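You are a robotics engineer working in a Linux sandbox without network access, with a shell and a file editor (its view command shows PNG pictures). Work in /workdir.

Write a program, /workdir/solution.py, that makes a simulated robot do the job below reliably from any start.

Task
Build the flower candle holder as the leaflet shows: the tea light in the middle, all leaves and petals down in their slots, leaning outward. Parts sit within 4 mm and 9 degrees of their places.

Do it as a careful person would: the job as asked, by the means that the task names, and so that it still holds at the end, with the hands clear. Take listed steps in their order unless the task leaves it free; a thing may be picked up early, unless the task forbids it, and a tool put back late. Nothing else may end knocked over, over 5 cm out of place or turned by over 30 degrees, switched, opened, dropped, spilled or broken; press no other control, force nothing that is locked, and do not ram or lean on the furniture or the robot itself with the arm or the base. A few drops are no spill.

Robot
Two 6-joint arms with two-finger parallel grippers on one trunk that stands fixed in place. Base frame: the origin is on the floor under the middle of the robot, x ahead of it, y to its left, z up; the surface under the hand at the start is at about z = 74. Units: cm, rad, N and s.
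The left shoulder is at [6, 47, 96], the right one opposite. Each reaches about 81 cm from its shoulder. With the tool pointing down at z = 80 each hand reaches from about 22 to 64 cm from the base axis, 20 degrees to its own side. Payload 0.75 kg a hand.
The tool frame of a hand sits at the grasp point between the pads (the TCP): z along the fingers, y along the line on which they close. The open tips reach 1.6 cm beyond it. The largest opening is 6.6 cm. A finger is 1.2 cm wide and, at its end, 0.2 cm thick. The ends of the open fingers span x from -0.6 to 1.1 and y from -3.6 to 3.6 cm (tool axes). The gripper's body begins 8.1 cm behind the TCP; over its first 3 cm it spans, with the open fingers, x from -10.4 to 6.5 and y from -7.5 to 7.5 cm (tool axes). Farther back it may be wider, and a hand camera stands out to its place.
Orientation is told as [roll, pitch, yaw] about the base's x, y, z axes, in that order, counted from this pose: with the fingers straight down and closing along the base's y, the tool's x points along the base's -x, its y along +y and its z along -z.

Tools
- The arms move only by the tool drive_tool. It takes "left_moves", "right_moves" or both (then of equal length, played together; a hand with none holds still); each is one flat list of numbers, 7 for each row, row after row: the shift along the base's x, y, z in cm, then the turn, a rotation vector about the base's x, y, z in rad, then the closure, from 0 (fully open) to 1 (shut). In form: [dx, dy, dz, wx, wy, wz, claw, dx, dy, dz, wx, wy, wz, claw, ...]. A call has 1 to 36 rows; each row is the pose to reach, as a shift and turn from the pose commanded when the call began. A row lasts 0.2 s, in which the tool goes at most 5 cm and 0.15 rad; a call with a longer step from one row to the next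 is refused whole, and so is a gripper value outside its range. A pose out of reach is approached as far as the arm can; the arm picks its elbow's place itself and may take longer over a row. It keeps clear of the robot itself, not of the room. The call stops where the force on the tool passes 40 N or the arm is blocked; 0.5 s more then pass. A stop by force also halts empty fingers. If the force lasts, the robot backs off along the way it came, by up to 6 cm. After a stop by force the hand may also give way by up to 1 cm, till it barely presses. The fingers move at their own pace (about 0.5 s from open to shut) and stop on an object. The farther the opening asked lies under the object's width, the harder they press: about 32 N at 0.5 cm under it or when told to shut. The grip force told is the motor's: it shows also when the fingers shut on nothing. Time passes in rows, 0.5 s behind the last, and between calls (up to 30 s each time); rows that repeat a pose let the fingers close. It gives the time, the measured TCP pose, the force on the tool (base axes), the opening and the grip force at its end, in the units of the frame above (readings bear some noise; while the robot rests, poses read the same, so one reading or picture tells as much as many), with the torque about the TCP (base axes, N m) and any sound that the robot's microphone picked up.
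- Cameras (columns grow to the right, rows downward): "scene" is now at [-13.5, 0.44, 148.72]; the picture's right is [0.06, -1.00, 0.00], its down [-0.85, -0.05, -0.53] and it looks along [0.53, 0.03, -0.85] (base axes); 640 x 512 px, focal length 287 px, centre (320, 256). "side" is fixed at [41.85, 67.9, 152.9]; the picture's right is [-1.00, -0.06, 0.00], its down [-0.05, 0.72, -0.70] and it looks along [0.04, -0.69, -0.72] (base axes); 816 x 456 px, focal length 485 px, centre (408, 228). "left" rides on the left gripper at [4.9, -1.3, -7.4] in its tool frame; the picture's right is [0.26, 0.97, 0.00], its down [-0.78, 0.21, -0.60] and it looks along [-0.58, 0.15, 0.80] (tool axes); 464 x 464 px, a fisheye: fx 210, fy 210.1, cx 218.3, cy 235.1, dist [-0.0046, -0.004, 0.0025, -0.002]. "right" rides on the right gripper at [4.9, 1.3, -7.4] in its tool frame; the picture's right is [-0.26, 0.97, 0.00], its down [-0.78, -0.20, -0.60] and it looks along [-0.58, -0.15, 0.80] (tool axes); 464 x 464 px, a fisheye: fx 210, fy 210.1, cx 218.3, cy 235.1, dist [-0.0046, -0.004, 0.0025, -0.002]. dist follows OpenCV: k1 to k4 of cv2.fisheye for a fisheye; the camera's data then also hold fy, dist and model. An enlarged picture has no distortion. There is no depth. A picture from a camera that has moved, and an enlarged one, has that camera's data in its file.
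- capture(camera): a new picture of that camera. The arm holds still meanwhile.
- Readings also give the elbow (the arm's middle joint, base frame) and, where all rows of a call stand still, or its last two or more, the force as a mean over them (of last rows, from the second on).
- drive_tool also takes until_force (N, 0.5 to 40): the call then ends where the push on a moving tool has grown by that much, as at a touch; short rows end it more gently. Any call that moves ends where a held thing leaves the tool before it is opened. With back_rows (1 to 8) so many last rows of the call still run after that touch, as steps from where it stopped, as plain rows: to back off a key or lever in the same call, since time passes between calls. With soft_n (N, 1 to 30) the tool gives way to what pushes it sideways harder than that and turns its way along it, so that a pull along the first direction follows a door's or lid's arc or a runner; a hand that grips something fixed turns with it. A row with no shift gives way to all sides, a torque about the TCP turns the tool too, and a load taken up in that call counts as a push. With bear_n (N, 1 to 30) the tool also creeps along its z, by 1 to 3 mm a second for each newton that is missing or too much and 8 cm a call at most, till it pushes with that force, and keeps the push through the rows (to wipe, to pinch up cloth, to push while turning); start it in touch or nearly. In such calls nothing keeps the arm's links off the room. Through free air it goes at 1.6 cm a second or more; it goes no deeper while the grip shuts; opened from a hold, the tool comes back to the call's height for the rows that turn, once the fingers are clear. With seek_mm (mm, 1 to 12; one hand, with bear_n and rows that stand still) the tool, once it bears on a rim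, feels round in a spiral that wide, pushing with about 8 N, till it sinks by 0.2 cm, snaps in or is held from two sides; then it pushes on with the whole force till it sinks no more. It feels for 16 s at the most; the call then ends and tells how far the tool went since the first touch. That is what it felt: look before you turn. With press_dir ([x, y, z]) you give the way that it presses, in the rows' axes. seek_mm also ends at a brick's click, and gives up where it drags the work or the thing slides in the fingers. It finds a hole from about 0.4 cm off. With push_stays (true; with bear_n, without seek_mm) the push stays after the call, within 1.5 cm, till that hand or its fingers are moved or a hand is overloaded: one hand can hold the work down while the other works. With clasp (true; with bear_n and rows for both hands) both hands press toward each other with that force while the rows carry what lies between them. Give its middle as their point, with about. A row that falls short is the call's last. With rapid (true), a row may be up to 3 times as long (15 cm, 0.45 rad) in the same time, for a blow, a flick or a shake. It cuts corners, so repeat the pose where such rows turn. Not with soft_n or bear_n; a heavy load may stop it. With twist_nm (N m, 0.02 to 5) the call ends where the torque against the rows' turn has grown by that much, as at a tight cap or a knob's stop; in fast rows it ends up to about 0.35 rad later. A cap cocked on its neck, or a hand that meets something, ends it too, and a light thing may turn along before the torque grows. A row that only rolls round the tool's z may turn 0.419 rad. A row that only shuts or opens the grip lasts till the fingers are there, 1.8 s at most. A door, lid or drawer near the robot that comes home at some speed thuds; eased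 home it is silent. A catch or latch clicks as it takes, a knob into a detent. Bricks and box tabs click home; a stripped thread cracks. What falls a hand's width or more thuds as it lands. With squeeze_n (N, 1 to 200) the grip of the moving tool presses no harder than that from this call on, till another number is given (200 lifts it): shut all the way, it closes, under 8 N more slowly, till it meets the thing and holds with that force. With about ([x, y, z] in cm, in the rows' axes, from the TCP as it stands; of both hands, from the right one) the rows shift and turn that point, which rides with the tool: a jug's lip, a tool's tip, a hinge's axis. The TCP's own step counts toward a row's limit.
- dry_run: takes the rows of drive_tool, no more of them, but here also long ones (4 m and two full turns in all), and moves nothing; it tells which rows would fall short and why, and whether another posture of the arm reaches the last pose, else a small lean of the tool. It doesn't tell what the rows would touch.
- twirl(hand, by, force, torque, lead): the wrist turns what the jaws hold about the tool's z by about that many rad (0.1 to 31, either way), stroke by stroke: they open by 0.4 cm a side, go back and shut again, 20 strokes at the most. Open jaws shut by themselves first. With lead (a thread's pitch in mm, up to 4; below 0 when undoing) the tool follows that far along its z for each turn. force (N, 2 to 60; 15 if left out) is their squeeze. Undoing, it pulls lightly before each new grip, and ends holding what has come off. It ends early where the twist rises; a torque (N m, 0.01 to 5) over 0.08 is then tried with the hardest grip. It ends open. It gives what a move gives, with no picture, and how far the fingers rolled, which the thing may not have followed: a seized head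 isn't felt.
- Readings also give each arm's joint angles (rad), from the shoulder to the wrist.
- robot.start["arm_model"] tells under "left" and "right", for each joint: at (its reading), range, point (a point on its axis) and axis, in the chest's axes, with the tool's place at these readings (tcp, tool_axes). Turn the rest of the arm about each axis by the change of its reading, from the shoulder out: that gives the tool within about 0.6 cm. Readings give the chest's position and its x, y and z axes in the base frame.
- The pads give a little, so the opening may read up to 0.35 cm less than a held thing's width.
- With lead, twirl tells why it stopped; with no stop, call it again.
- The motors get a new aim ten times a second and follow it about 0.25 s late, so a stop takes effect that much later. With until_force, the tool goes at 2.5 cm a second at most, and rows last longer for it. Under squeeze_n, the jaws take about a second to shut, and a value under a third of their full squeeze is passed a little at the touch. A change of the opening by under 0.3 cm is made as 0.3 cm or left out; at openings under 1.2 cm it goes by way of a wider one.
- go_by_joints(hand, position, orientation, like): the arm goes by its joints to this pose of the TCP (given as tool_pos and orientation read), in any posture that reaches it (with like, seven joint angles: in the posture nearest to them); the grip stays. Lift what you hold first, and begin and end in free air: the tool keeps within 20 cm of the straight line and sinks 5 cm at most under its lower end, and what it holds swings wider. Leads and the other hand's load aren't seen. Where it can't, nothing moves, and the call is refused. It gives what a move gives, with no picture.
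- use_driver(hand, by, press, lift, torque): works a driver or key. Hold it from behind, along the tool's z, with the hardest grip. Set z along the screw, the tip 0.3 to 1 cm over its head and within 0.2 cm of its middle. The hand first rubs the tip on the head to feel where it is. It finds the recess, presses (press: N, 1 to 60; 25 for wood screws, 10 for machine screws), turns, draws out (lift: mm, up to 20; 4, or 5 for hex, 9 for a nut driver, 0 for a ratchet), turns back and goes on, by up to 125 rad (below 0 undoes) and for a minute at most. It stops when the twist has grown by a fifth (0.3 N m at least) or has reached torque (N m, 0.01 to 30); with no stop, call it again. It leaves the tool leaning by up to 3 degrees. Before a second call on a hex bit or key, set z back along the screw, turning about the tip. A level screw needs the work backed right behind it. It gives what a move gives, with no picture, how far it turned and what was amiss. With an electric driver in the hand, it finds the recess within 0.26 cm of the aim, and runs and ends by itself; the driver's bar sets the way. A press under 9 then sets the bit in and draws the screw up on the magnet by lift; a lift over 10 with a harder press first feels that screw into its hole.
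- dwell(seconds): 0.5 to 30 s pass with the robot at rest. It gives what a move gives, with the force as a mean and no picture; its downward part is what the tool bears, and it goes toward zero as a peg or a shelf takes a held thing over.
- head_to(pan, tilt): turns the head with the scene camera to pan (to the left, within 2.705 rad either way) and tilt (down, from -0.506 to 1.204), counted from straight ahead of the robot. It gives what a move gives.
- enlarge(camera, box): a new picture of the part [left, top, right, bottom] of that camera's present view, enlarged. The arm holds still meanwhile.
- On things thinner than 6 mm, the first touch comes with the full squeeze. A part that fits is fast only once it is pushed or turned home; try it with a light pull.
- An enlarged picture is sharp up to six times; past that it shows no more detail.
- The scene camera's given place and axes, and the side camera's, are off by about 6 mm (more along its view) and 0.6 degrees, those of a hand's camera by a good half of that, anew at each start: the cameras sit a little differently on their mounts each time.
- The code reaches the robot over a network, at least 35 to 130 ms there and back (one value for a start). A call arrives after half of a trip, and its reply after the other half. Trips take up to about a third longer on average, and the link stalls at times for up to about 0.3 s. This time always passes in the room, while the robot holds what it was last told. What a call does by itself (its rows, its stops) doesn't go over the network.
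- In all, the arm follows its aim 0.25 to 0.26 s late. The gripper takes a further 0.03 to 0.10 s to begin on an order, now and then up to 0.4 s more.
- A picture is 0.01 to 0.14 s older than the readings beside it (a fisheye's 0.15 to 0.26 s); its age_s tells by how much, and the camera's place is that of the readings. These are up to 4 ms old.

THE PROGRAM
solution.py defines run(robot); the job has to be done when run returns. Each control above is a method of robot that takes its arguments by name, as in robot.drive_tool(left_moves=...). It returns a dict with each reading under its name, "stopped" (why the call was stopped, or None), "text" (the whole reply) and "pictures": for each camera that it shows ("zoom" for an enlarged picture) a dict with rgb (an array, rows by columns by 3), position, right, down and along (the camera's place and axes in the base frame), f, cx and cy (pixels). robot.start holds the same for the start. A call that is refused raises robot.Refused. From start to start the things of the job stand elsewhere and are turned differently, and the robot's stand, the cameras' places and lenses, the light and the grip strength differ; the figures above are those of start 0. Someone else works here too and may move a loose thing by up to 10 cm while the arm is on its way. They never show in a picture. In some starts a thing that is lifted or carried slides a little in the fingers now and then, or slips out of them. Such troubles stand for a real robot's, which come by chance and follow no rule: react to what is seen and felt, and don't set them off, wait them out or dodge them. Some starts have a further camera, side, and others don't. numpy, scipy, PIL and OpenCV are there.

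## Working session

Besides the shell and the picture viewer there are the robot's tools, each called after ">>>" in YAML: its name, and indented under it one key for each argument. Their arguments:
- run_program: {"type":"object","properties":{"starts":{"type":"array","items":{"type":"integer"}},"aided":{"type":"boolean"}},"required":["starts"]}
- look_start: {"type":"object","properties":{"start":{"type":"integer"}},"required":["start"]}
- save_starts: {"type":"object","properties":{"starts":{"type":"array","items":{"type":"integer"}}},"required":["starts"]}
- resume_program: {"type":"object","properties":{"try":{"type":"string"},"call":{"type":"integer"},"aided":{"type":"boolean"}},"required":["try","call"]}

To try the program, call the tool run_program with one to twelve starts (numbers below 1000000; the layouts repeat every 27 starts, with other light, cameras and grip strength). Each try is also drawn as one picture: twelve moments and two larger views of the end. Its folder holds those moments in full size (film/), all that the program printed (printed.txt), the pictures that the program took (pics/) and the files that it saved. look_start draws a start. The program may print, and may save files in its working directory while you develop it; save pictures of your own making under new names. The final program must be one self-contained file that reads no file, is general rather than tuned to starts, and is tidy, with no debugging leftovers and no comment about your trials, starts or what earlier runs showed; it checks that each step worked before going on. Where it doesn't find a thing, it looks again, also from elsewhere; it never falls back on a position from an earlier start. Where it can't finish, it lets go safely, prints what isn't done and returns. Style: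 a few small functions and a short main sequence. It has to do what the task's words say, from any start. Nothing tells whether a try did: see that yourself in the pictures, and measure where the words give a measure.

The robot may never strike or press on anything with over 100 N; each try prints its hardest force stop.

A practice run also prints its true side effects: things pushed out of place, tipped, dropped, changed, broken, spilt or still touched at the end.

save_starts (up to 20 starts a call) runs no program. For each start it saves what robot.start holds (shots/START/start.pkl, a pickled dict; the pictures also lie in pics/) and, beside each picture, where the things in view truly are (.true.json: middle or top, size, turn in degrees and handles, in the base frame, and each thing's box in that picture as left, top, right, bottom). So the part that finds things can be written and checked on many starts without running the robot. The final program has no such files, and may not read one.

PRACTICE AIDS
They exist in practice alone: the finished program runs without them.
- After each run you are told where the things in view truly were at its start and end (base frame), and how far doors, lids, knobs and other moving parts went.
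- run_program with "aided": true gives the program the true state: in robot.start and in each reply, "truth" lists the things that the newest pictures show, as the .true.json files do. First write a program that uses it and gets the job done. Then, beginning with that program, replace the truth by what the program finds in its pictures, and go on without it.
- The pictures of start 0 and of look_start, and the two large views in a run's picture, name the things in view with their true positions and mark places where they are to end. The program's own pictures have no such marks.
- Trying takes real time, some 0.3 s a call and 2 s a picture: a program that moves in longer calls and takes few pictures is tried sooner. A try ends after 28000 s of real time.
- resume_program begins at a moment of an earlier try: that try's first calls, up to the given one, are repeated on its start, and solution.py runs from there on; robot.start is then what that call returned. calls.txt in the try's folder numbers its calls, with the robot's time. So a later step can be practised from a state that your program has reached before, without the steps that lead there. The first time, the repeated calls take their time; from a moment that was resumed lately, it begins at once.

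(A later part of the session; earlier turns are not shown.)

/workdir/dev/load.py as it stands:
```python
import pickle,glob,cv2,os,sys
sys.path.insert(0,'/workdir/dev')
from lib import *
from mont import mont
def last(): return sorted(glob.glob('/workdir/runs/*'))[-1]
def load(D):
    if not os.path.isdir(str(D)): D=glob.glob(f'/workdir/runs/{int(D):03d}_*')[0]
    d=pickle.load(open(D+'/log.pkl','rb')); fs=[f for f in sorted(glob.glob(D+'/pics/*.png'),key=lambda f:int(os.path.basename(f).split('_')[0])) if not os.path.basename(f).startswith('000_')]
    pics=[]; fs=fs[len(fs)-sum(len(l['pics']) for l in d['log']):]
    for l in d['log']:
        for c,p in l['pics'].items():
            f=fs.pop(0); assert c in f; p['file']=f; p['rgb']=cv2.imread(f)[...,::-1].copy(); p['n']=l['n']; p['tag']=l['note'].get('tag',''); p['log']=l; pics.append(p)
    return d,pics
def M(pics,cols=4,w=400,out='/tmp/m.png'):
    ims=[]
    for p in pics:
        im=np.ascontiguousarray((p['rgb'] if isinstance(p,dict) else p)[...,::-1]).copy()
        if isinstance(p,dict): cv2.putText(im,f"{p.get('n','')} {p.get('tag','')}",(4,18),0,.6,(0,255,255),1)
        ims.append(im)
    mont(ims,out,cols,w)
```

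```bash
cd /workdir; cat src/j_stray.py src/k_base.py src/z_main.py
```

```text
# ---------------------------------------------------------------- things that lie loose

LAYING_SQUEEZE = 10


def reach_to(arms, place):
    return max(np.linalg.norm((place - arm.shoulder)[:2]) for arm in arms)


def gap_to(points, place):
    return np.linalg.norm((points - place)[:, :2], axis=1).min()


def see_lying(view, part, near):
    """The pose of a loose thing, from among all the ways in which it may lie near a place."""
    def cover(where):
        template = template_of(view, part.shape, where)
        return np.sum(template * inside - 0.5 * (template > 0) * outside)

    def settle(start):
        slid = slide_onto(view, part.shape, start, 4)
        sight = apply(slid, part.waist) - view.camera[:3, 3]
        return slide_onto(view, part.shape, pose(sight * (start - slid)[2, 3] / min(sight[2], -3)) @ slid, 1)

    inside, outside = np.isin(view.classes, part.shape.inside), np.isin(view.classes, part.shape.outside)
    rests = part.rests + [pose(-part.waist * (1, 1, 0))] * (part is not LIGHT)
    starts = [upright((*near[:2], floor), yaw) @ rest for rest in rests
              for floor, yaw in zip(itertools.cycle((TABLE_TOP, BASE_TOP)), np.radians(range(0, 360, 10)))]
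    if part is LIGHT:
        starts = [start for start in starts if apply(inverse(start), view.camera[:3, 3])[2] > 2]
    starts = sorted(map(settle, starts), key=cover, reverse=True)
    slack = (10, 10, 0.1 if part is LIGHT else 10, 2, 2, 2)
    fits = [fit([view], [part.shape], start, slack, (.8, .6, .4, .3, .2, .1, .05), part.waist) for start in starts[:12]]
    where, share = max(fits, key=lambda found: found[1] + cover(found[0]) / max(1, cover(starts[0]))
                       + 0.2 * min(0, lowest_point(part, found[0]) - TABLE_TOP + 0.5))
    trace('lying', where, share=share, tilt=np.degrees(np.arccos(where[2, 2])), roll=np.degrees(np.arcsin(where[2, 1])), low=lowest_point(part, where), view=view, shapes=[part.shape])
    if share < 0.55:
        raise Trouble(f'the {part.name} is not clearly seen')
    return where


def look_for(arm, flower, part, near, obstacles):
    """Looks at a place from above, and from other sides if the thing doesn't show clearly."""
    def cost(tool):
        sight = np.linspace(near, apply(tool, CAMERA), 10)[2:]
        blocked = np.mean(np.linalg.norm(sight[:, None] - obstacles, axis=2).min(1) < 2)
        return (arm.strain(tool) + crowding(tool, obstacles, FULL_OPENING) + 10 * (1 + tool[2, 2]) + 6 * blocked
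                + 0.2 * abs(arm.solve(tool)[5]))

    tools = [aim(near, bearing(arm, near) + turn, pitch) @ pose((0, 0, -back))
             for turn in range(-150, 151, 30) for pitch in (8, 16, 26, 36) for back in (7, 10)]
    costs = np.array([cost(tool) for tool in tools]) + np.resize((0, 1), len(tools))
    arm.open()
    for _ in range(4):
        if costs.min() == np.inf:
            break
        tool = tools[costs.argmin()]
        arm.travel(tool)
        try:
            return see_lying(flower.hidden_in(arm.look()), part, near)
        except Trouble:
            costs += [3 * (1 + other[:3, 0] @ tool[:3, 0]) for other in tools]
    raise Trouble(f'no {part.name} at {near[:2].round()}')


def lies_ready(part, where):
    """Whether a thing lies the way from which it can be taken to be put in."""
    return where[2, :3] @ part.rests[0][2, :3] > np.cos(np.radians(22))


def laying_path(part, rest, hold):
    """Tool poses that lay a held thing down in a way of resting, at the origin.

    If the hand can't lean that far, the thing's end is drawn over the table so that it swings between the pads.
    """
    way, pinch, where, tools = np.sign(lean_of(rest @ hold)), apply(hold, PAD), rest, []
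    while len(tools) < 20:
        for swing in range(0, 240, 3):
            tool = where @ swung(way * swing, pinch) @ hold
            if apply(tool, BODY)[:, 2].min() > 2.5 and abs(lean_of(tool)) < 72:
                break
        tools.insert(0, pose((way * 0.5 * len(tools), 0, 0)) @ tool)
        if swing == 0:
            break
        turned = swung(way * 8, (0, 0, 0)) @ where
        edge = part.solid[apply(turned, part.solid)[:, 2].argmin()]
        where = pose(apply(where, edge) * (1, 1, 0) - apply(turned, edge)) @ turned
    return tools


def tipped(part, rest, hold, slope):
    """The tool's pose that brings a held thing as near to a way of resting as it can at a given slope (degrees)."""
    fingers = (rest @ hold)[:3, 2]
    axis, excess = np.cross(fingers, (0, 0, -1)), max(0, np.arccos(-fingers[2].clip(-1, 1)) - np.radians(slope))
    where = pose(turn=excess * axis / (np.linalg.norm(axis) + 1e-9)) @ rest
    return raised(where, -lowest_point(part, where)) @ hold


def laying_paths(part, hold):
    """Ways to lay a held thing down, the most useful first. A blade held by its faces is rolled onto its back."""
    if part is not LIGHT and abs(hold[1, 1]) < 0.7:
        paths = [[tipped(part, part.rests[1], hold, 38)]]
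    else:
        paths = sorted((laying_path(part, rest, hold) for rest in part.rests[:2]), key=lambda path: max(len(path), 10))
    return paths + [[tipped(part, aim((0, 0, 0), 0, 10) @ inverse(hold), hold, 10)]]


def free_place(arm, tools, obstacles):
    """A pose on the table about which the arm can take some tool poses with ease, or None."""
    def remoteness(spot):
        return (max(0, 13 - gap_to(obstacles, spot)) + 0.3 * max(0, abs(reach_to([arm], spot) - 38) - 6)
                + 0.05 * np.linalg.norm(spot - arm.tool[:3, 3]))

    def cost(place):
        strain = sum(arm.strain_near(place @ tool) for tool in tools) + remoteness(place[:3, 3]) / 4
        return strain if strain == np.inf else strain + sum(crowding(place @ tool, obstacles, 5, 0) for tool in tools)

    spots = sorted(box(range(31, 47, 3), range(-44, 45, 4), (TABLE_TOP,)), key=remoteness)[:10]
    place = min((upright(spot, yaw) for spot in spots for yaw in np.radians(range(0, 360, 15))), key=cost)
    return place if cost(place) < np.inf else None


def lay_down(arm, obstacles):
    """Lays the held thing on a free part of the table: ready to be taken or, failing that, ready to be turned."""
    again = aim((0, 0, 2.5), 0, 10 if arm.part is LIGHT else -38)
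    for path in laying_paths(arm.part, arm.hold):
        place = free_place(arm, [path[0], path[len(path) // 2], path[-1], again], obstacles)
        if place is not None:
            break
    else:
        raise Trouble(f'there is no room for the {arm.part.name}')
    trace('lay', place, lean=lean_of(arm.part.rests[0] @ arm.hold), steps=len(path), first=lean_of(path[0]), last=lean_of(path[-1]), rest=round(float(np.degrees(np.arccos((path[-1] @ inverse(arm.hold))[2, 2])))))
    arm.travel(raised(place, 1.5) @ path[0])
    if len(path) > 1:
        arm.squeeze(LAYING_SQUEEZE)
    for tool in path[1:]:
        arm.move(raised(place, 0.8) @ tool, 0.7, free=False)
        trace('  laying', None, width=arm.opening, force=arm.reading[arm.hand + '_force'][2], z=(arm.tool - place @ tool)[2, 3], snap=snap(arm))
    arm.touch_down()
    trace('  laid', None, z=(arm.tool - place @ path[-1])[2, 3], snap=snap(arm))
    arm.open(arm.opening + 1.5)
    up_along_pads = (0, 0, 1) - arm.tool[2, 1] * arm.tool[:3, 1]
    arm.move(pose(4 * up_along_pads) @ arm.tool, 1)
    return np.r_[place[:2, 3], LYING_HEIGHT]


# ---------------------------------------------------------------- moving the base

EASY_REACH, LONGEST_REACH, LANE = 54.5, 59.0, 10.5


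def sliding_goal(start, radius, obstacles, drawback):
    """The best place to slide a round thing to, straight past obstacles; 'drawback' rates the places themselves."""
    def cost(spot):
        gaps = tree.query(np.linspace(start[:2], spot[:2], 12)[1:])[0] - radius
        return drawback(spot) + 0.1 * np.linalg.norm(spot - start) + 3 * max(0, 1 - gaps.min()) + max(0, 5 - gaps[-1])

    tree = KDTree(obstacles[:, :2])
    return min(box(range(28, 46), range(-20, 21), start[2:]), key=cost)


def slide_light(picking, goal, pressure):
    """Slides the tea light, and whatever it sits in, to a place; 'pressure' is how far below that the arm aims."""
    picking.grip(PLACING_GRIPS[LIGHT.name])
    arm, start, way = picking.arm, picking.arm.tool, (goal - picking.where[:3, 3]) * (1, 1, 0)
    trace('slide', None, at=picking.where[:3, 3], way=way, hand=arm.hand)
    try:
        for share in np.linspace(0, 1, int(np.linalg.norm(way) / 3) + 3):
            arm.move_joints(arm.solve(pose(way * share - (0, 0, pressure)) @ start), 0.7, free=False)
    finally:
        arm.release(LIGHT.width)


def pull_by_light(arm, flower, clutter, goal):
    """Pulls the base by the tea light in it, and checks that this still sits."""
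    slide_light(Picking(arm, flower, clutter, LIGHT, flower.level @ LIGHT.slots[0]), goal, 1)
    flower.pose = upright(goal, heading(flower.pose))
    flower.filled[LIGHT.name].clear()
    view = arm.look()
    flower.find(view, 4)
    check_seated(view, flower, LIGHT, 0)


def easiest_touch(arm, place, obstacles):
    """Azimuth and pitch of the easiest way to bring the fingertips to a place."""
    def cost(turn, pitch):
        tool = tip_at(place, bearing(arm, place) + turn, pitch)
        return 2 * arm.strain_near(tool) + (pitch / 15) ** 2 + (turn / 90) ** 2 + crowding(tool, obstacles, 0)

    turn, pitch = min(itertools.product(range(-90, 91, 15), range(6, 46, 3)), key=lambda angles: cost(*angles))
    return bearing(arm, place) + turn, pitch


def pull_by_hollow(arm, flower, clutter, goal):
    """Pulls the empty base with the fingertips in its middle."""
    arm.open()
    for height, radius in ((9, 12), (2.5, 3)):
        azimuth, pitch = easiest_touch(arm, flower.level[:3, 3], clutter)
        tool = tip_at(flower.level[:3, 3] + (0, 0, height), azimuth, pitch)
        arm.travel(tool) if height > 5 else arm.move(tool, 2)
        flower.find(arm.look(), radius)
    base = flower.pose[:3, 3]
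    trace('drag', None, base=base, goal=goal, azimuth=azimuth, pitch=pitch, hand=arm.hand)
    arm.open(1.0)
    arm.move(tip_at(base + (0, 0, 0.8), azimuth, pitch), 1)
    way = (goal - base) * (1, 1, 0) * (1 + 1.2 / np.linalg.norm(goal - base))
    for share in np.linspace(0, 1, int(np.linalg.norm(way) / 3) + 3):
        tool = tip_at(base + way * share - (0, 0, HOLE_DEPTH + 1), azimuth, pitch - max(0, pitch - 15) * share)
        arm.move_joints(arm.solve(tool), 0.7, free=False)
    arm.move(raised(arm.tool, 3), 1)
    flower.pose = upright(goal, heading(flower.pose))


# ---------------------------------------------------------------- the job

MOST_SETBACKS = 25


class Job:
    """Both arms, the flower and the last survey of the table."""

    def __init__(self, robot):
        self.robot, self.flower, self.first_view, self.scene = robot, Flower(), None, None
        self.arms = Arm(robot, 'left'), Arm(robot, 'right')
        self.handicaps = {}  # of the seats, for the thing in hand; none if it is held so that it can't go in
        self.tried = []  # places where loose things have been sought
        self.done, self.setbacks = False, 0

    @property
    def holder(self):
        return next((arm for arm in self.arms if arm.part), None)

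    def nearest_arm(self, place):
        return self.arms[int(place[1] < -3)]

    def seat(self, part, number):
        return self.flower.level @ part.slots[number]

    def clutter(self, but=None):
        """Points on all that stands about, the flower aside."""
        return np.vstack([self.scene.clutter] + [place + circle(radius, 0, 8) for radius in (1, 2.5) for places in
                                                 self.scene.strays.values() for place in places if place is not but])

    def obstacles(self, but=None):
        return np.vstack([self.clutter(but), self.flower.solid])

    def tries(self, place):
        return sum(np.linalg.norm(place - other) < 4 for other in self.tried)

    def overviews(self):
        """Pictures of the whole table: from the head, then from each hand."""
        for arm in self.arms:
            arm.park()
        for window in ([150, 150, 490, 400], [90, 100, 550, 440]):
            picture = self.robot.enlarge(camera='scene', box=window)['pictures']['zoom']
            view = View(picture, white_balance(View(picture)))
            self.first_view = self.first_view or view
            yield view
        for arm in self.arms:
            if not arm.part:
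                arm.open()
                arm.travel(aim((42, 20 * arm.side, 104)))
                view = arm.look([60, 20, 380, 340])
                arm.park()
                yield view

    def look_around(self, part):
        """Surveys the table, from elsewhere too if the base or one of the things still needed doesn't show."""
        def missing(scene):
            loose = sum(1 if self.tries(place) < 2 else 0.1 for place in scene.strays[part.name])
            return len(self.flower.empty(part)) - len(scene.stock[part.name]) - loose - bool(self.holder)

        scenes = []
        for scene in filter(None, (survey(view, self.first_view, self.flower) for view in self.overviews())):
            scenes.append(scene)
            if missing(scene) <= 0:
                break
        if not scenes:
            raise Trouble('the base is not in view')
        self.scene = min(scenes, key=missing)._replace(base=scenes[0].base, clutter=scenes[0].clutter)
        if np.linalg.norm((self.scene.base - self.flower.pose[:3, 3])[:2]) > 3:
            self.flower.pose = upright(self.scene.base, heading(self.flower.pose))

    def take(self, picking, number):
        picking.take(PLACING_GRIPS[picking.part.name], self.seat(picking.part, number))
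        self.handicaps = {k: 3 * (k != number) for k in self.flower.empty(picking.part)}

    def take_from_stand(self, part):
        """Takes the part nearest to the robot, for the slot that leaves the easiest moves for all."""
        sources, numbers = self.scene.stock[part.name], self.flower.empty(part)
        arm = self.nearest_arm(sources[0][:3, 3])
        pickings = [Picking(arm, self.flower, ROBOT_FRONT, part, source) for source in sources]
        costs = np.array([[min(99, picking.best(PLACING_GRIPS[part.name], self.seat(part, k))[0]) for k in numbers]
                          for picking in pickings])
        row, column = min(zip(*linear_sum_assignment(costs)), key=lambda pair: sources[pair[0]][0, 3])
        trace('=====', None, part=part.name, cost=costs[row, column], number=numbers[column])
        self.take(pickings[row], numbers[column])

    def ways_to_take(self, picking, detour):
        """Costs of taking a loose thing for each empty seat, and under None of fetching it to lay it down anew."""
        part, where, costs = picking.part, picking.where, {}
        if stands(where) or lies_ready(part, where):
            costs = {k: picking.best(PLACING_GRIPS[part.name], self.seat(part, k))[0] for k in self.flower.empty(part)}
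        if not stands(where):
            costs[None] = picking.best(FETCHING_GRIPS[part.name])[0] + detour
        return costs

    def take_loose(self, part, near):
        """Takes a loose thing with the arm that does it best, laying it down anew first if it lies awkwardly."""
        arm, clutter = self.nearest_arm(near), self.clutter(but=near)
        for detour in (4, 12, 20, 28):
            where = look_for(arm, self.flower, part, near, np.vstack([clutter, self.flower.solid]))
            pickings = [Picking(each, self.flower, clutter, part, where) for each in self.arms]
            ways = {(picking, number): cost + 2 * (picking.arm is not arm) for picking in pickings
                    for number, cost in self.ways_to_take(picking, detour).items()}
            picking, number = min(ways, key=ways.get)
            trace('=====', None, part=part.name + '*', cost=ways[picking, number], number=number, ready=lies_ready(part, where), hand=picking.arm.hand)
            if picking.arm is not arm:
                arm.park()
                arm = picking.arm
            if number is not None:
                return self.take(picking, number)
            trace('fetch')
            picking.take(FETCHING_GRIPS[part.name])
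            near = lay_down(arm, picking.obstacles)
        raise Trouble(f'the {part.name} does not come to lie right')

    def take_next(self, part):
        """Takes a loose thing if any is missing from its stand, else one from the stand."""
        stock, near = self.scene.stock[part.name], min(self.scene.strays[part.name], key=self.tries, default=None)
        self.handicaps = {}
        if near is not None and (not stock or len(stock) < len(self.flower.empty(part)) and self.tries(near) < 4):
            self.tried.append(near)
            self.take_loose(part, near)
        elif stock:
            self.take_from_stand(part)
        else:
            raise Trouble(f'no {part.name} is in view')

    def clear_lane(self, arm, lane):
        """Slides the loose tea light aside if it stands near a line of points."""
        for near in self.scene.strays[LIGHT.name]:
            if gap_to(lane, near) < LANE and self.tries(near) < 2:
                self.tried.append(near)
                clutter, obstacles = self.clutter(but=near), self.obstacles(but=near)
                where = look_for(arm, self.flower, LIGHT, near, obstacles)
                goal = sliding_goal(where[:3, 3], LIGHT.width, obstacles,
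                                    lambda spot: 2 * max(0, LANE + 1 - gap_to(lane, spot)) - 0.05 * arm.side * spot[1])
                slide_light(Picking(arm, self.flower, clutter, LIGHT, where), goal, 0)

    def bring_base_near(self):
        """Pulls the base to a free place that both arms reach well."""
        base, clutter = self.flower.level[:3, 3], self.scene.clutter
        goal = sliding_goal(base, BASE_RADIUS, clutter, lambda spot: max(0, reach_to(self.arms, spot) - EASY_REACH))
        arm = min(self.arms, key=lambda arm: (arm is self.holder, arm is not self.nearest_arm(base)))
        if self.flower.empty(LIGHT):
            self.clear_lane(arm, np.linspace(base, goal, 20))
            pull_by_hollow(arm, self.flower, clutter, goal)
        else:
            pull_by_light(arm, self.flower, clutter, goal)

    def put_in(self):
        """Puts the thing in hand into the easiest seat; if none will do, it is laid down to be taken anew."""
        arm, part = self.holder, self.holder.part
        costs = {k: handicap + seat_strain(arm, part, self.seat(part, k), arm.hold)
                 for k, handicap in self.handicaps.items()}
        if min(costs.values(), default=np.inf) > 15:
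            lay_down(arm, self.obstacles())
            raise Trouble(f'the {part.name} could not be put in as it was held')
        number = min(costs, key=costs.get)
        self.handicaps[number] += 6
        put_in(arm, self.flower, part, number)

    def inspect(self):
        """Looks at the finished flower from above; a seat whose part doesn't show counts as empty again."""
        arm = self.arms[0]
        self.arms[1].park()
        arm.travel(aim(self.flower.pose[:3, 3] + (7, 0, 16), 0, 0))
        view = arm.look()
        self.flower.find(view, 6)
        for part in KIT:
            trace('final', None, shows=np.round([shows(view, part, self.flower.pose @ slot @ SLOUCH) for slot in part.slots], 2))
            self.flower.filled[part.name] = {k for k, slot in enumerate(part.slots)
                                             if shows(view, part, self.flower.pose @ slot @ SLOUCH) > 0.2}
        self.done = not any(self.flower.empty(part) for part in KIT)

    def step(self):
        """Adds the next thing in the leaflet's order or, when all are in, checks the whole."""
        part = next((part for part in KIT if self.flower.empty(part)), None)
        if part is None:
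            return self.inspect()
        self.look_around(part)
        for _ in range(2):
            if reach_to(self.arms, self.flower.pose[:3, 3]) > LONGEST_REACH:
                self.bring_base_near()
                self.look_around(part)
        if not self.holder:
            self.take_next(part)
        self.put_in()

    def attempt(self, action):
        """Runs a step, first opening any fingers that have lost their thing."""
        try:
            for arm in self.arms:
                if arm.part and arm.opening < arm.gripped - 0.5:
                    arm.open()
            action()
        except (Trouble, self.robot.Refused) as trouble:
            self.setbacks += 1
            print('Setback:', trouble)
            trace('TROUBLE', None, why=str(trouble)[:90])

    def prepare(self):
        self.robot.head_to(pan=0, tilt=0.9)
        for arm in self.arms:
            arm.calibrate()
            arm.park()

    def let_go(self):
        if self.holder:
            lay_down(self.holder, self.obstacles())


def run(robot):
    job = Job(robot)
    job.attempt(job.prepare)
    while not job.done and job.setbacks < MOST_SETBACKS:
        job.attempt(job.step)
    job.attempt(job.let_go)
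    for arm in job.arms:
        job.attempt(arm.park)
    if not job.done:
        print('Not finished. Empty seats:', {part.name: len(job.flower.empty(part)) for part in KIT})
```

View /workdir/start0/pics/000_scene.png

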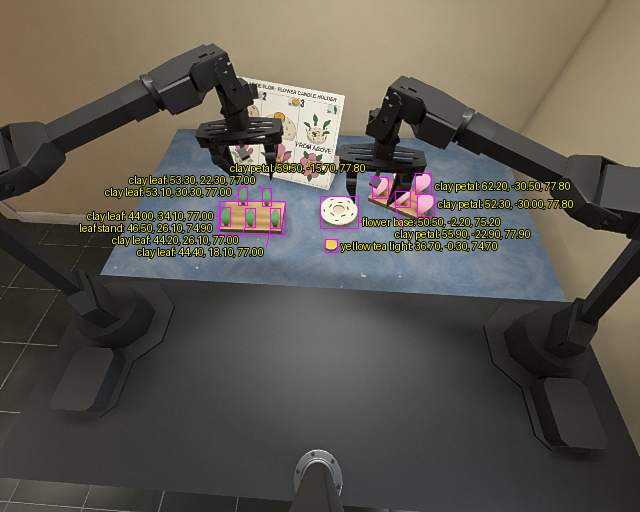

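```bash
cd /workdir; ls runs | tail -15; ls runs/049_start206 runs/049_start206/film; cat dev/e_slip.py dev/e_s2.py dev/e_s3.py; cat dev/dbg.py; cat dev/mk.sh
```

```text
048_start205
048_start206
048_start207
048_start208
048_start209
049_start206
049_start207
049_start208
049_start209
049_start210
049_start211
049_start212
049_start213
049_start214
049_start215
runs/049_start206:
calls.txt
film
film.png
log.pkl
pics
printed.txt
solution.py
trace.txt

runs/049_start206/film:
00_0s.png
01_39s.png
02_74s.png
03_134s.png
04_192s.png
05_274s.png
06_385s.png
07_534s.png
08_694s.png
09_858s.png
10_1008s.png
11_1179s.png

MOST_SETBACKS=40
SLIP=dict(p=0.6,rows=(12,55),parts=('leaf','petal'),most=1); ST=dict(left=None,count={},rng=None)
_put=put_in
def put_in(arm,flower,part,number):
    if ST['rng'] is None: ST['rng']=np.random.default_rng(int(abs(arm.robot.start['left_tool_pos'][0])*1000)+SLIP.get('seed',0))
    key=part.name,len(flower.filled[part.name]); ST['left']=None
    if part.name in SLIP['parts'] and ST['count'].get(key,0)<SLIP['most']:
        ST['count'][key]=ST['count'].get(key,0)+1
        if ST['rng'].random()<SLIP['p']: ST['left']=int(ST['rng'].integers(*SLIP['rows']))
    try: _put(arm,flower,part,number)
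    finally: ST['left']=None
_play0=Arm.play
def _slipping(s,path,**k):
    if ST['left'] is not None and s.part:
        if ST['left']<len(path):
            n=ST['left']; ST['left']=None
            if n: _play0(s,path[:n],**k)
            s.claw=max(0,1-(s.opening+1)/FULL_OPENING); trace('INJECT',None,at=s.tool[:3,3]); _play0(s,path[n:n+2]); s.part=None
            raise Trouble('injected slip')
        ST['left']-=len(path)
    _play0(s,path,**k)
Arm.play=_slipping
SLIP.update(p=0.4, rows=(8,60), parts=('leaf','petal','tea light'), most=1, seed=7)
MOST_SETBACKS=25
SLIP.update(p=1, rows=(8,60), parts=('leaf',), most=1, seed=11)
MOST_SETBACKS=18
_step=Job.step
def _step2(s):
    if not s.flower.empty(LEAF): s.done=True; return
    _step(s)
Job.step=_step2
_print=print
def print(*a,**k):
    if 'file' in k or not (a and (a[0]=='Setback:' or (len(a)>1 and a[1]=='!!'))): _print(*a,**k)

import pickle, time, traceback
np.set_printoptions(precision=2,suppress=True,linewidth=200)
OUT=open('trace.txt','w'); LOG=[]; NOTES=[]; PIC=[0]
class Spy:
    def __init__(s,robot):
        s.r=robot; s.start=dict(robot.start); s.Refused=robot.Refused
        if 'arm_model' not in s.start or 'left' not in s.start.get('pictures',{}):
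            s.start.update(robot.dwell(seconds=.5)); s.start['chest position']=[0,0,96.]
            s.start['arm_model']={h:dict(point=[0,[6,47*k,0]]) for h,k in(('left',1),('right',-1))}
            s.start['pictures']={h:dict(f=210,cx=218.3,cy=235.1) for h in('left','right')}
    def __getattr__(s,name):
        def f(**k):
            r=getattr(s.r,name)(**k)
            LOG.append(dict(n=len(LOG)+1,call=name,args=k,reply={a:b for a,b in r.items() if a!='pictures'},pics={c:{a:b for a,b in p.items() if a!='rgb'} for c,p in r['pictures'].items()},note={}))
            odd=[a for a in r if 'reach' in a or 'short' in a]
            if odd or r.get('stopped'): print(len(LOG),'!!',odd,r.get('stopped'))
            return r
        return f
_vi=View.__init__
def _init(s,picture,gain=1.0,mount=(0,0,0)):
    _vi(s,picture,gain,mount); s.n=len(LOG)
    if LOG: LOG[-1]['note'].update(gain=gain,mount=mount)
View.__init__=_init
_pl=Arm.play
def _play(s,path,*a,**k):
    q0=s.angles
    try: _pl(s,path,*a,**k)
    finally: LOG[-1]['note'].update(hand=s.hand,cmd=s.command.copy(),q=s.angles,q0=q0,tool=s.tool)
Arm.play=_play
def trace(tag,G=None,view=None,shapes=None,**k):
    f=lambda v:(f"{v[:3,3]} {np.degrees(turn_of(v)).round(1)}" if getattr(v,'shape',0)==(4,4) else f'{v:.2f}' if isinstance(v,float) else str(v))
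    print(len(LOG),tag,'' if G is None else f(G),*[f'{a}={f(v)}' for a,v in k.items() if a!='pose'],file=OUT,flush=True)
    NOTES.append(dict(n=len(LOG),tag=tag,G=G,view=getattr(view,'n',None),shapes=shapes and [tuple(x) for x in shapes],**k))
SNAP=globals().get('SNAP',0)
def snap(arm,half=45):
    if not SNAP: return
    trace('snap',None,view=arm.look([80,100,360,380]))
_run=run
def run(robot):
    try: _run(Spy(robot))
    except Exception: print(''.join(l for l in traceback.format_exc().splitlines(True) if '^^' not in l)[-600:])
    finally:
        print('calls',len(LOG),'pictures',sum(len(l['pics']) for l in LOG),'clock',[l['reply'].get('clock') for l in LOG if 'clock' in l['reply']][-1:],'cpu',round(time.process_time()))
        pickle.dump(dict(start={a:b for a,b in robot.start.items() if a!='pictures'},log=LOG,notes=NOTES),open('log.pkl','wb'))
#!/bin/sh
# usage: mk.sh [experiment.py]  -> debug build
cd /workdir; cat src/[a-z]_*.py $(for f in "$@"; do echo dev/$f; done) dev/dbg.py > solution.py; python -m py_compile solution.py
```

View /workdir/runs/049_start212/film.png

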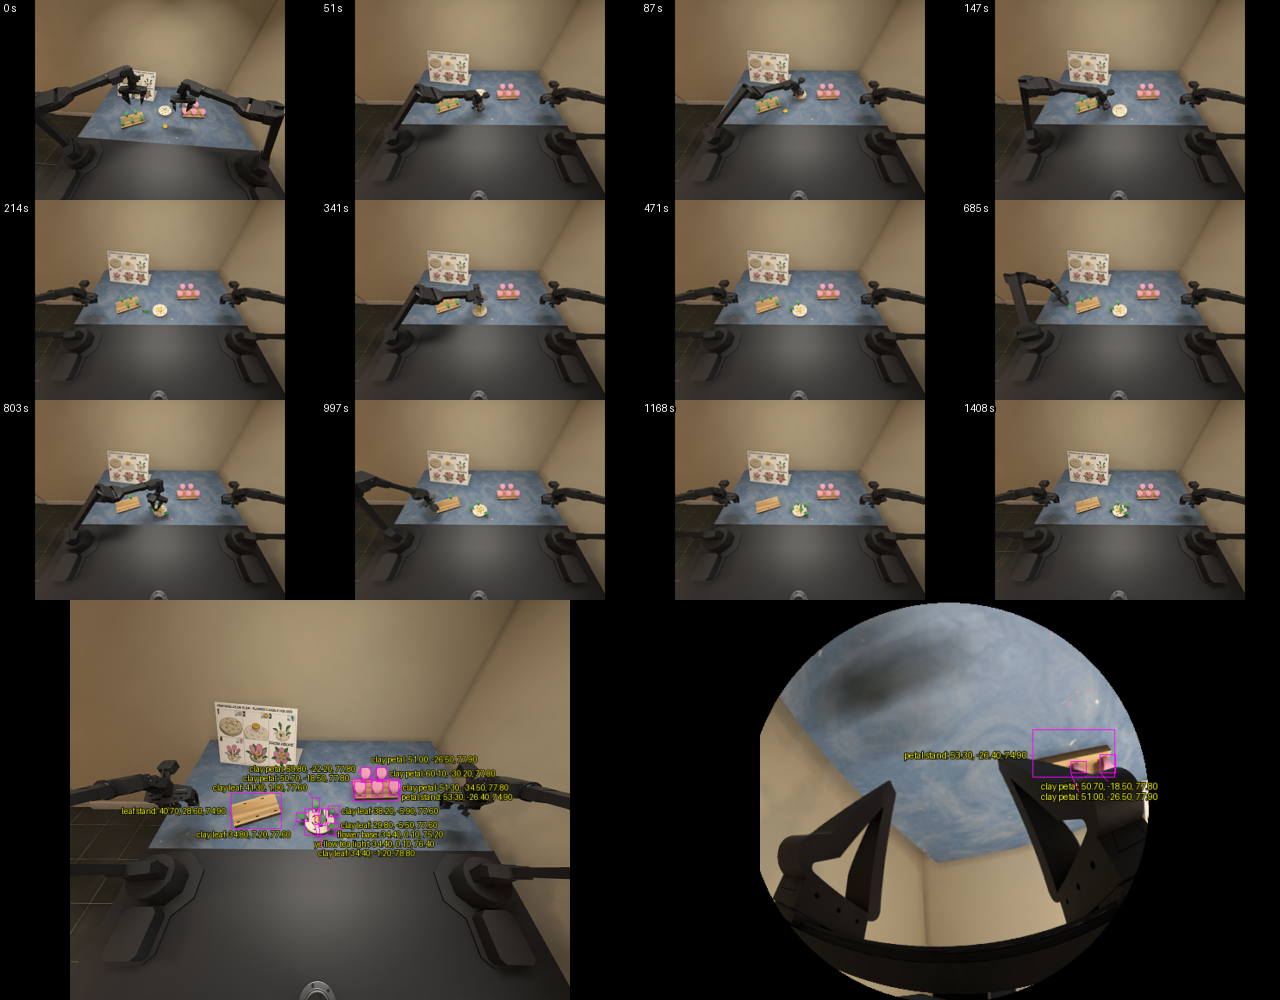

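```bash
cd /workdir; for s in 206 207 211 212 213; do echo == $s; grep -E "INJECT|TROUBLE" runs/049_start$s/trace.txt | cut -c1-140 | head -14; done; grep -h INJECT runs/04[89]*/trace.txt | wc -l
```

```text
== 206
135 INJECT  at=[40.34  2.35 82.75]
136 TROUBLE  why=injected slip
202 INJECT  at=[28.08 -0.21 89.89]
203 TROUBLE  why=injected slip
292 INJECT  at=[39.81 -5.05 81.38]
293 TROUBLE  why=injected slip
321 TROUBLE  why=right arm cannot reach [19.5 -7.4 74.9]
404 TROUBLE  why=right arm cannot reach [19.4 -7.4 74.9]
442 TROUBLE  why=the fingers have missed the leaf
467 TROUBLE  why=the leaf is out of reach
487 TROUBLE  why=the leaf is not where it was
508 TROUBLE  why=the leaf is not where it was
529 TROUBLE  why=the leaf is not where it was
550 TROUBLE  why=the leaf is not where it was
== 207
51 TROUBLE  why=the tea light is not where it was
131 INJECT  at=[32.94  0.63 90.05]
132 TROUBLE  why=injected slip
228 INJECT  at=[33.53 -6.99 81.18]
233 TROUBLE  why=injected slip
272 INJECT  at=[39.74 -3.02 84.87]
273 TROUBLE  why=injected slip
344 TROUBLE  why=right arm stopped: stopped in row 15 (right hand): the held thing left the tool; the comma
373 TROUBLE  why=right arm stopped: stopped in row 6 (right hand): the force on the tool passed its limit a
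401 TROUBLE  why=right arm cannot reach [ 37.6 -12.8  76.2]
431 TROUBLE  why=right arm cannot reach [ 36.8 -12.   75.3]
559 INJECT  at=[39.75 -2.39 85.57]
560 TROUBLE  why=injected slip
709 TROUBLE  why=no leaf is in view
== 211
128 INJECT  at=[27.56 -2.5  89.85]
129 TROUBLE  why=injected slip
152 TROUBLE  why=left arm cannot reach [19.3 -2.  75.5]
176 TROUBLE  why=right arm cannot reach [18.4 -3.9 75.6]
215 TROUBLE  why=the fingers have missed the leaf
297 INJECT  at=[35.98  3.72 90.21]
298 TROUBLE  why=injected slip
469 TROUBLE  why=left arm stopped: stopped in row 8 (left hand): the held thing left the tool; the commande
631 TROUBLE  why=right arm cannot reach [18.5 -3.8 75.5]
667 INJECT  at=[28.23 -3.17 90.01]
668 TROUBLE  why=injected slip
823 TROUBLE  why=left arm cannot reach [19.5 -2.1 74.7]
848 TROUBLE  why=the leaf is out of reach
873 TROUBLE  why=right arm cannot reach [18.3 -3.9 75.6]
== 212
135 INJECT  at=[34.32 11.08 89.99]
136 TROUBLE  why=injected slip
237 INJECT  at=[37.7  -5.85 85.79]
238 TROUBLE  why=injected slip
308 INJECT  at=[39.21 11.34 90.01]
309 TROUBLE  why=injected slip
479 INJECT  at=[29.14  2.6  86.46]
480 TROUBLE  why=injected slip
631 INJECT  at=[34.32  5.54 89.91]
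632 TROUBLE  why=injected slip
648 TROUBLE  why=the base is not in view
664 TROUBLE  why=the base is not in view
680 TROUBLE  why=the base is not in view
696 TROUBLE  why=the base is not in view
== 213
139 INJECT  at=[37.18 -6.03 82.27]
140 TROUBLE  why=injected slip
210 INJECT  at=[41.14  7.15 90.18]
211 TROUBLE  why=injected slip
314 INJECT  at=[32.09  4.34 89.98]
315 TROUBLE  why=injected slip
398 INJECT  at=[34.69  5.19 84.85]
399 TROUBLE  why=injected slip
555 TROUBLE  why=the leaf does not come to lie right
664 TROUBLE  why=no leaf is in view
680 TROUBLE  why=no leaf is in view
696 TROUBLE  why=no leaf is in view
712 TROUBLE  why=no leaf is in view
728 TROUBLE  why=no leaf is in view
70
```

```bash
cd /workdir; cat dev/e_state.py dev/show2.py dev/core.py dev/ed.py; tail -5 runs/049_start212/trace.txt | cut -c1-200; grep -n "survey" runs/049_start212/trace.txt | tail -3
```

```text
_fi=Flower.__init__
def _finit(s):
    _fi(s); s.pose=upright((35.6,0,BASE_TOP),np.radians(20)); s.filled={'tea light':{0},'leaf':set(range(5)),'petal':{0,1,2,4}}
Flower.__init__=_finit
MOST_SETBACKS=10
# show2.py RUN start:n[c|r] ...
from core import *
out=[];C={}
for a in sys.argv[2:]:
    s,a=a.split(':')
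    if s not in C: C[s]=trial(f'/workdir/runs/{int(sys.argv[1]):03d}_start{s}')
    d,V=C[s]; n=int(a.rstrip('cr')); v=V[n]
    N=[x for x in d['notes'] if x['view']==n and x['shapes']] if 'r' not in a else []
    im=draw(v,[([Shape(*s) for s in x['shapes']],x.get('pose',x['G'])) for x in N],reach=.05); cv2.putText(im,f'{s}:{n}',(5,40),0,1.4,(255,255,0),2); out.append(im)
    if 'c' in a: out.append(cv2.resize(PAL[v.classes],None,fx=2,fy=2,interpolation=0))
k=min(len(out),4 if len(out)>6 or len(out)==4 else 3); M(out,k,min(560,1600//k))
import load as LD, pickle, glob, sys, os, time
for f in sorted(glob.glob('/workdir/src/[a-z]_*.py')): exec(compile(open(f).read(),f,'exec'))
np.set_printoptions(precision=3,suppress=True,linewidth=170)
M=LD.M
PAL=np.array([[255,0,0],[0,0,0],[90,90,90],[0,0,255],[255,255,255],[160,80,0],[255,255,0],[0,200,0],[255,0,200]],np.uint8)
def draw(view,items,k=2,reach=.1):
    im=cv2.resize(np.clip(view.rgb,0,255).astype(np.uint8),None,fx=k,fy=k)
    for shapes,G in items:
        for sh in shapes:
            X,n,_=outline(view,sh,G)
            for u in view.project(apply(G,X)): cv2.circle(im,tuple(((u+.5)*k-.5).round().astype(int)),1,(255,0,0),-1)
            X,n,e,_=match_edges(view,sh,G,reach)
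            for u in e: cv2.circle(im,tuple(((u+.5)*k-.5).round().astype(int)),1,(0,255,255),-1)
    return im
def pe(G): return f"{G[:3,3].round(3)} {np.degrees(turn_of(G)).round(1)}"
def trial(no):
    d,P=LD.load(no); V={}
    for p in P:
        if 'gain' in p['log']['note']: V[p['n']]=p
    class Views(dict):
        def __missing__(s,n): p=V[n]; s[n]=View(p,p['log']['note']['gain'],p['log']['note']['mount']); s[n].raw=p; return s[n]
    return d,Views()
def trace(*a,**k): pass
def sub(p,*pairs):
    p='/workdir/src/'+p; s=open(p).read()
    for a,b in zip(pairs[::2],pairs[1::2]):
        assert a in s,(p,a); s=s.replace(a,b)
    open(p,'w').write(s)
def between(p,a,b,new):
    p='/workdir/src/'+p; s=open(p).read(); i=s.index(a); j=s.index(b,i) if b else len(s)
    open(p,'w').write(s[:i]+new+s[j:])
776 TROUBLE  why=the base is not in view
792 TROUBLE  why=the base is not in view
808 TROUBLE  why=the base is not in view
824 TROUBLE  why=the base is not in view
840 TROUBLE  why=the base is not in view
293:459 survey  base=[34.25  0.25 76.4 ] stock=[0, 2, 5] strays=[0, 0, 0]
308:486 survey  base=[34.25  0.25 76.4 ] stock=[0, 1, 5] strays=[0, [[24.0, 4.0]], 0]
398:615 survey  base=[34.25  0.25 76.4 ] stock=[0, 1, 5] strays=[0, 0, 0]
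```

```bash
cd /workdir; cat dev/strip.py; ls runs/049_start212/pics | tail -8; sed -n 628,650p runs/049_start212/calls.txt | cut -c1-150
```

```text
import ast,glob,re,collections
parts=[open(f).read().strip('\n') for f in sorted(glob.glob('/workdir/src/[a-z]_*.py'))]
s='\n\n\n'.join(parts)+'\n'; L=s.split('\n'); drop=set()
def is_trace(n): return isinstance(n,ast.Expr) and isinstance(n.value,ast.Call) and getattr(n.value.func,'id','')=='trace'
for n in ast.walk(ast.parse(s)):
    if is_trace(n): drop|=set(range(n.lineno-1,n.end_lineno))
s='\n'.join(l for i,l in enumerate(L) if i not in drop)
s=re.sub(r'\n{4,}','\n\n\n',s)
open('/workdir/solution.py','w').write(s); T=ast.parse(s)
print(len(s.splitlines()),'lines')
for i,l in enumerate(s.splitlines(),1):
    if len(l)>120 or l!=l.rstrip() or re.search(r'trace|snap|truth|\bopen\(\s*[\'"]',l): print(i,len(l),l)
uses=collections.Counter([n.id for n in ast.walk(T) if isinstance(n,ast.Name) and isinstance(n.ctx,ast.Load)]+[n.attr for n in ast.walk(T) if isinstance(n,ast.Attribute) and isinstance(n.ctx,ast.Load)])
for n in ast.walk(T):
    if isinstance(n,(ast.FunctionDef,ast.ClassDef)):
        if not uses[n.name] and not n.name.startswith('__'): print('unused def',n.name)
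    if isinstance(n,ast.FunctionDef):
        loads={m.id for m in ast.walk(n) if isinstance(m,ast.Name) and isinstance(m.ctx,ast.Load)}
        for v in {m.id for m in ast.walk(n) if isinstance(m,ast.Name) and isinstance(m.ctx,ast.Store)}|{a.arg for a in n.args.args}:
            if v not in loads and v not in('_','self'): print('unused local',n.name,v)
    if isinstance(n,ast.Attribute) and isinstance(n.ctx,ast.Store) and not uses[n.attr]: print('unused attr',n.attr)
for st in T.body:
    if isinstance(st,ast.Assign):
        for m in ast.walk(st):
            if isinstance(m,ast.Name) and isinstance(m.ctx,ast.Store) and not uses[m.id]: print('unused global',m.id)
    if isinstance(st,(ast.Import,ast.ImportFrom)):
        for a in st.names:
            if not uses[a.asname or a.name]: print('unused import',a.name)
import builtins
defined={m.id for m in ast.walk(T) if isinstance(m,ast.Name) and isinstance(m.ctx,ast.Store)}|{m.name for m in ast.walk(T) if isinstance(m,(ast.FunctionDef,ast.ClassDef,ast.ExceptHandler))}|{m.arg for m in ast.walk(T) if isinstance(m,ast.arg)}|{m.asname or m.name for m in ast.walk(T) if isinstance(m,ast.alias)}|set(dir(builtins))
print('undefined',{m.id for m in ast.walk(T) if isinstance(m,ast.Name)}-defined)
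exec(compile(s,'solution','exec'),{})
891_zoom.json
891_zoom.png
892_zoom.json
892_zoom.png
895_zoom.json
895_zoom.png
900_zoom.json
900_zoom.png
628 1083.1 s drive_tool
629 1083.1 s enlarge
630 1085.4 s drive_tool
631 1092.2 s drive_tool
632 1093.2 s drive_tool
633 1099.7 s drive_tool
634 1100.5 s go_by_joints
635 1102.3 s drive_tool
636 1103.0 s go_by_joints
637 1103.1 s enlarge
638 1103.2 s enlarge
639 1104.8 s drive_tool
640 1108.3 s drive_tool
641 1108.4 s enlarge
642 1112.0 s drive_tool
643 1112.7 s go_by_joints
644 1114.1 s drive_tool
645 1117.8 s drive_tool
646 1117.8 s enlarge
647 1121.4 s drive_tool
648 1122.2 s go_by_joints
649 1123.8 s drive_tool
650 1124.5 s go_by_joints
```

```bash
cd /workdir/dev; python show2.py 49 212:637c 212:641c 212:646c
```

```text
(no output)
```

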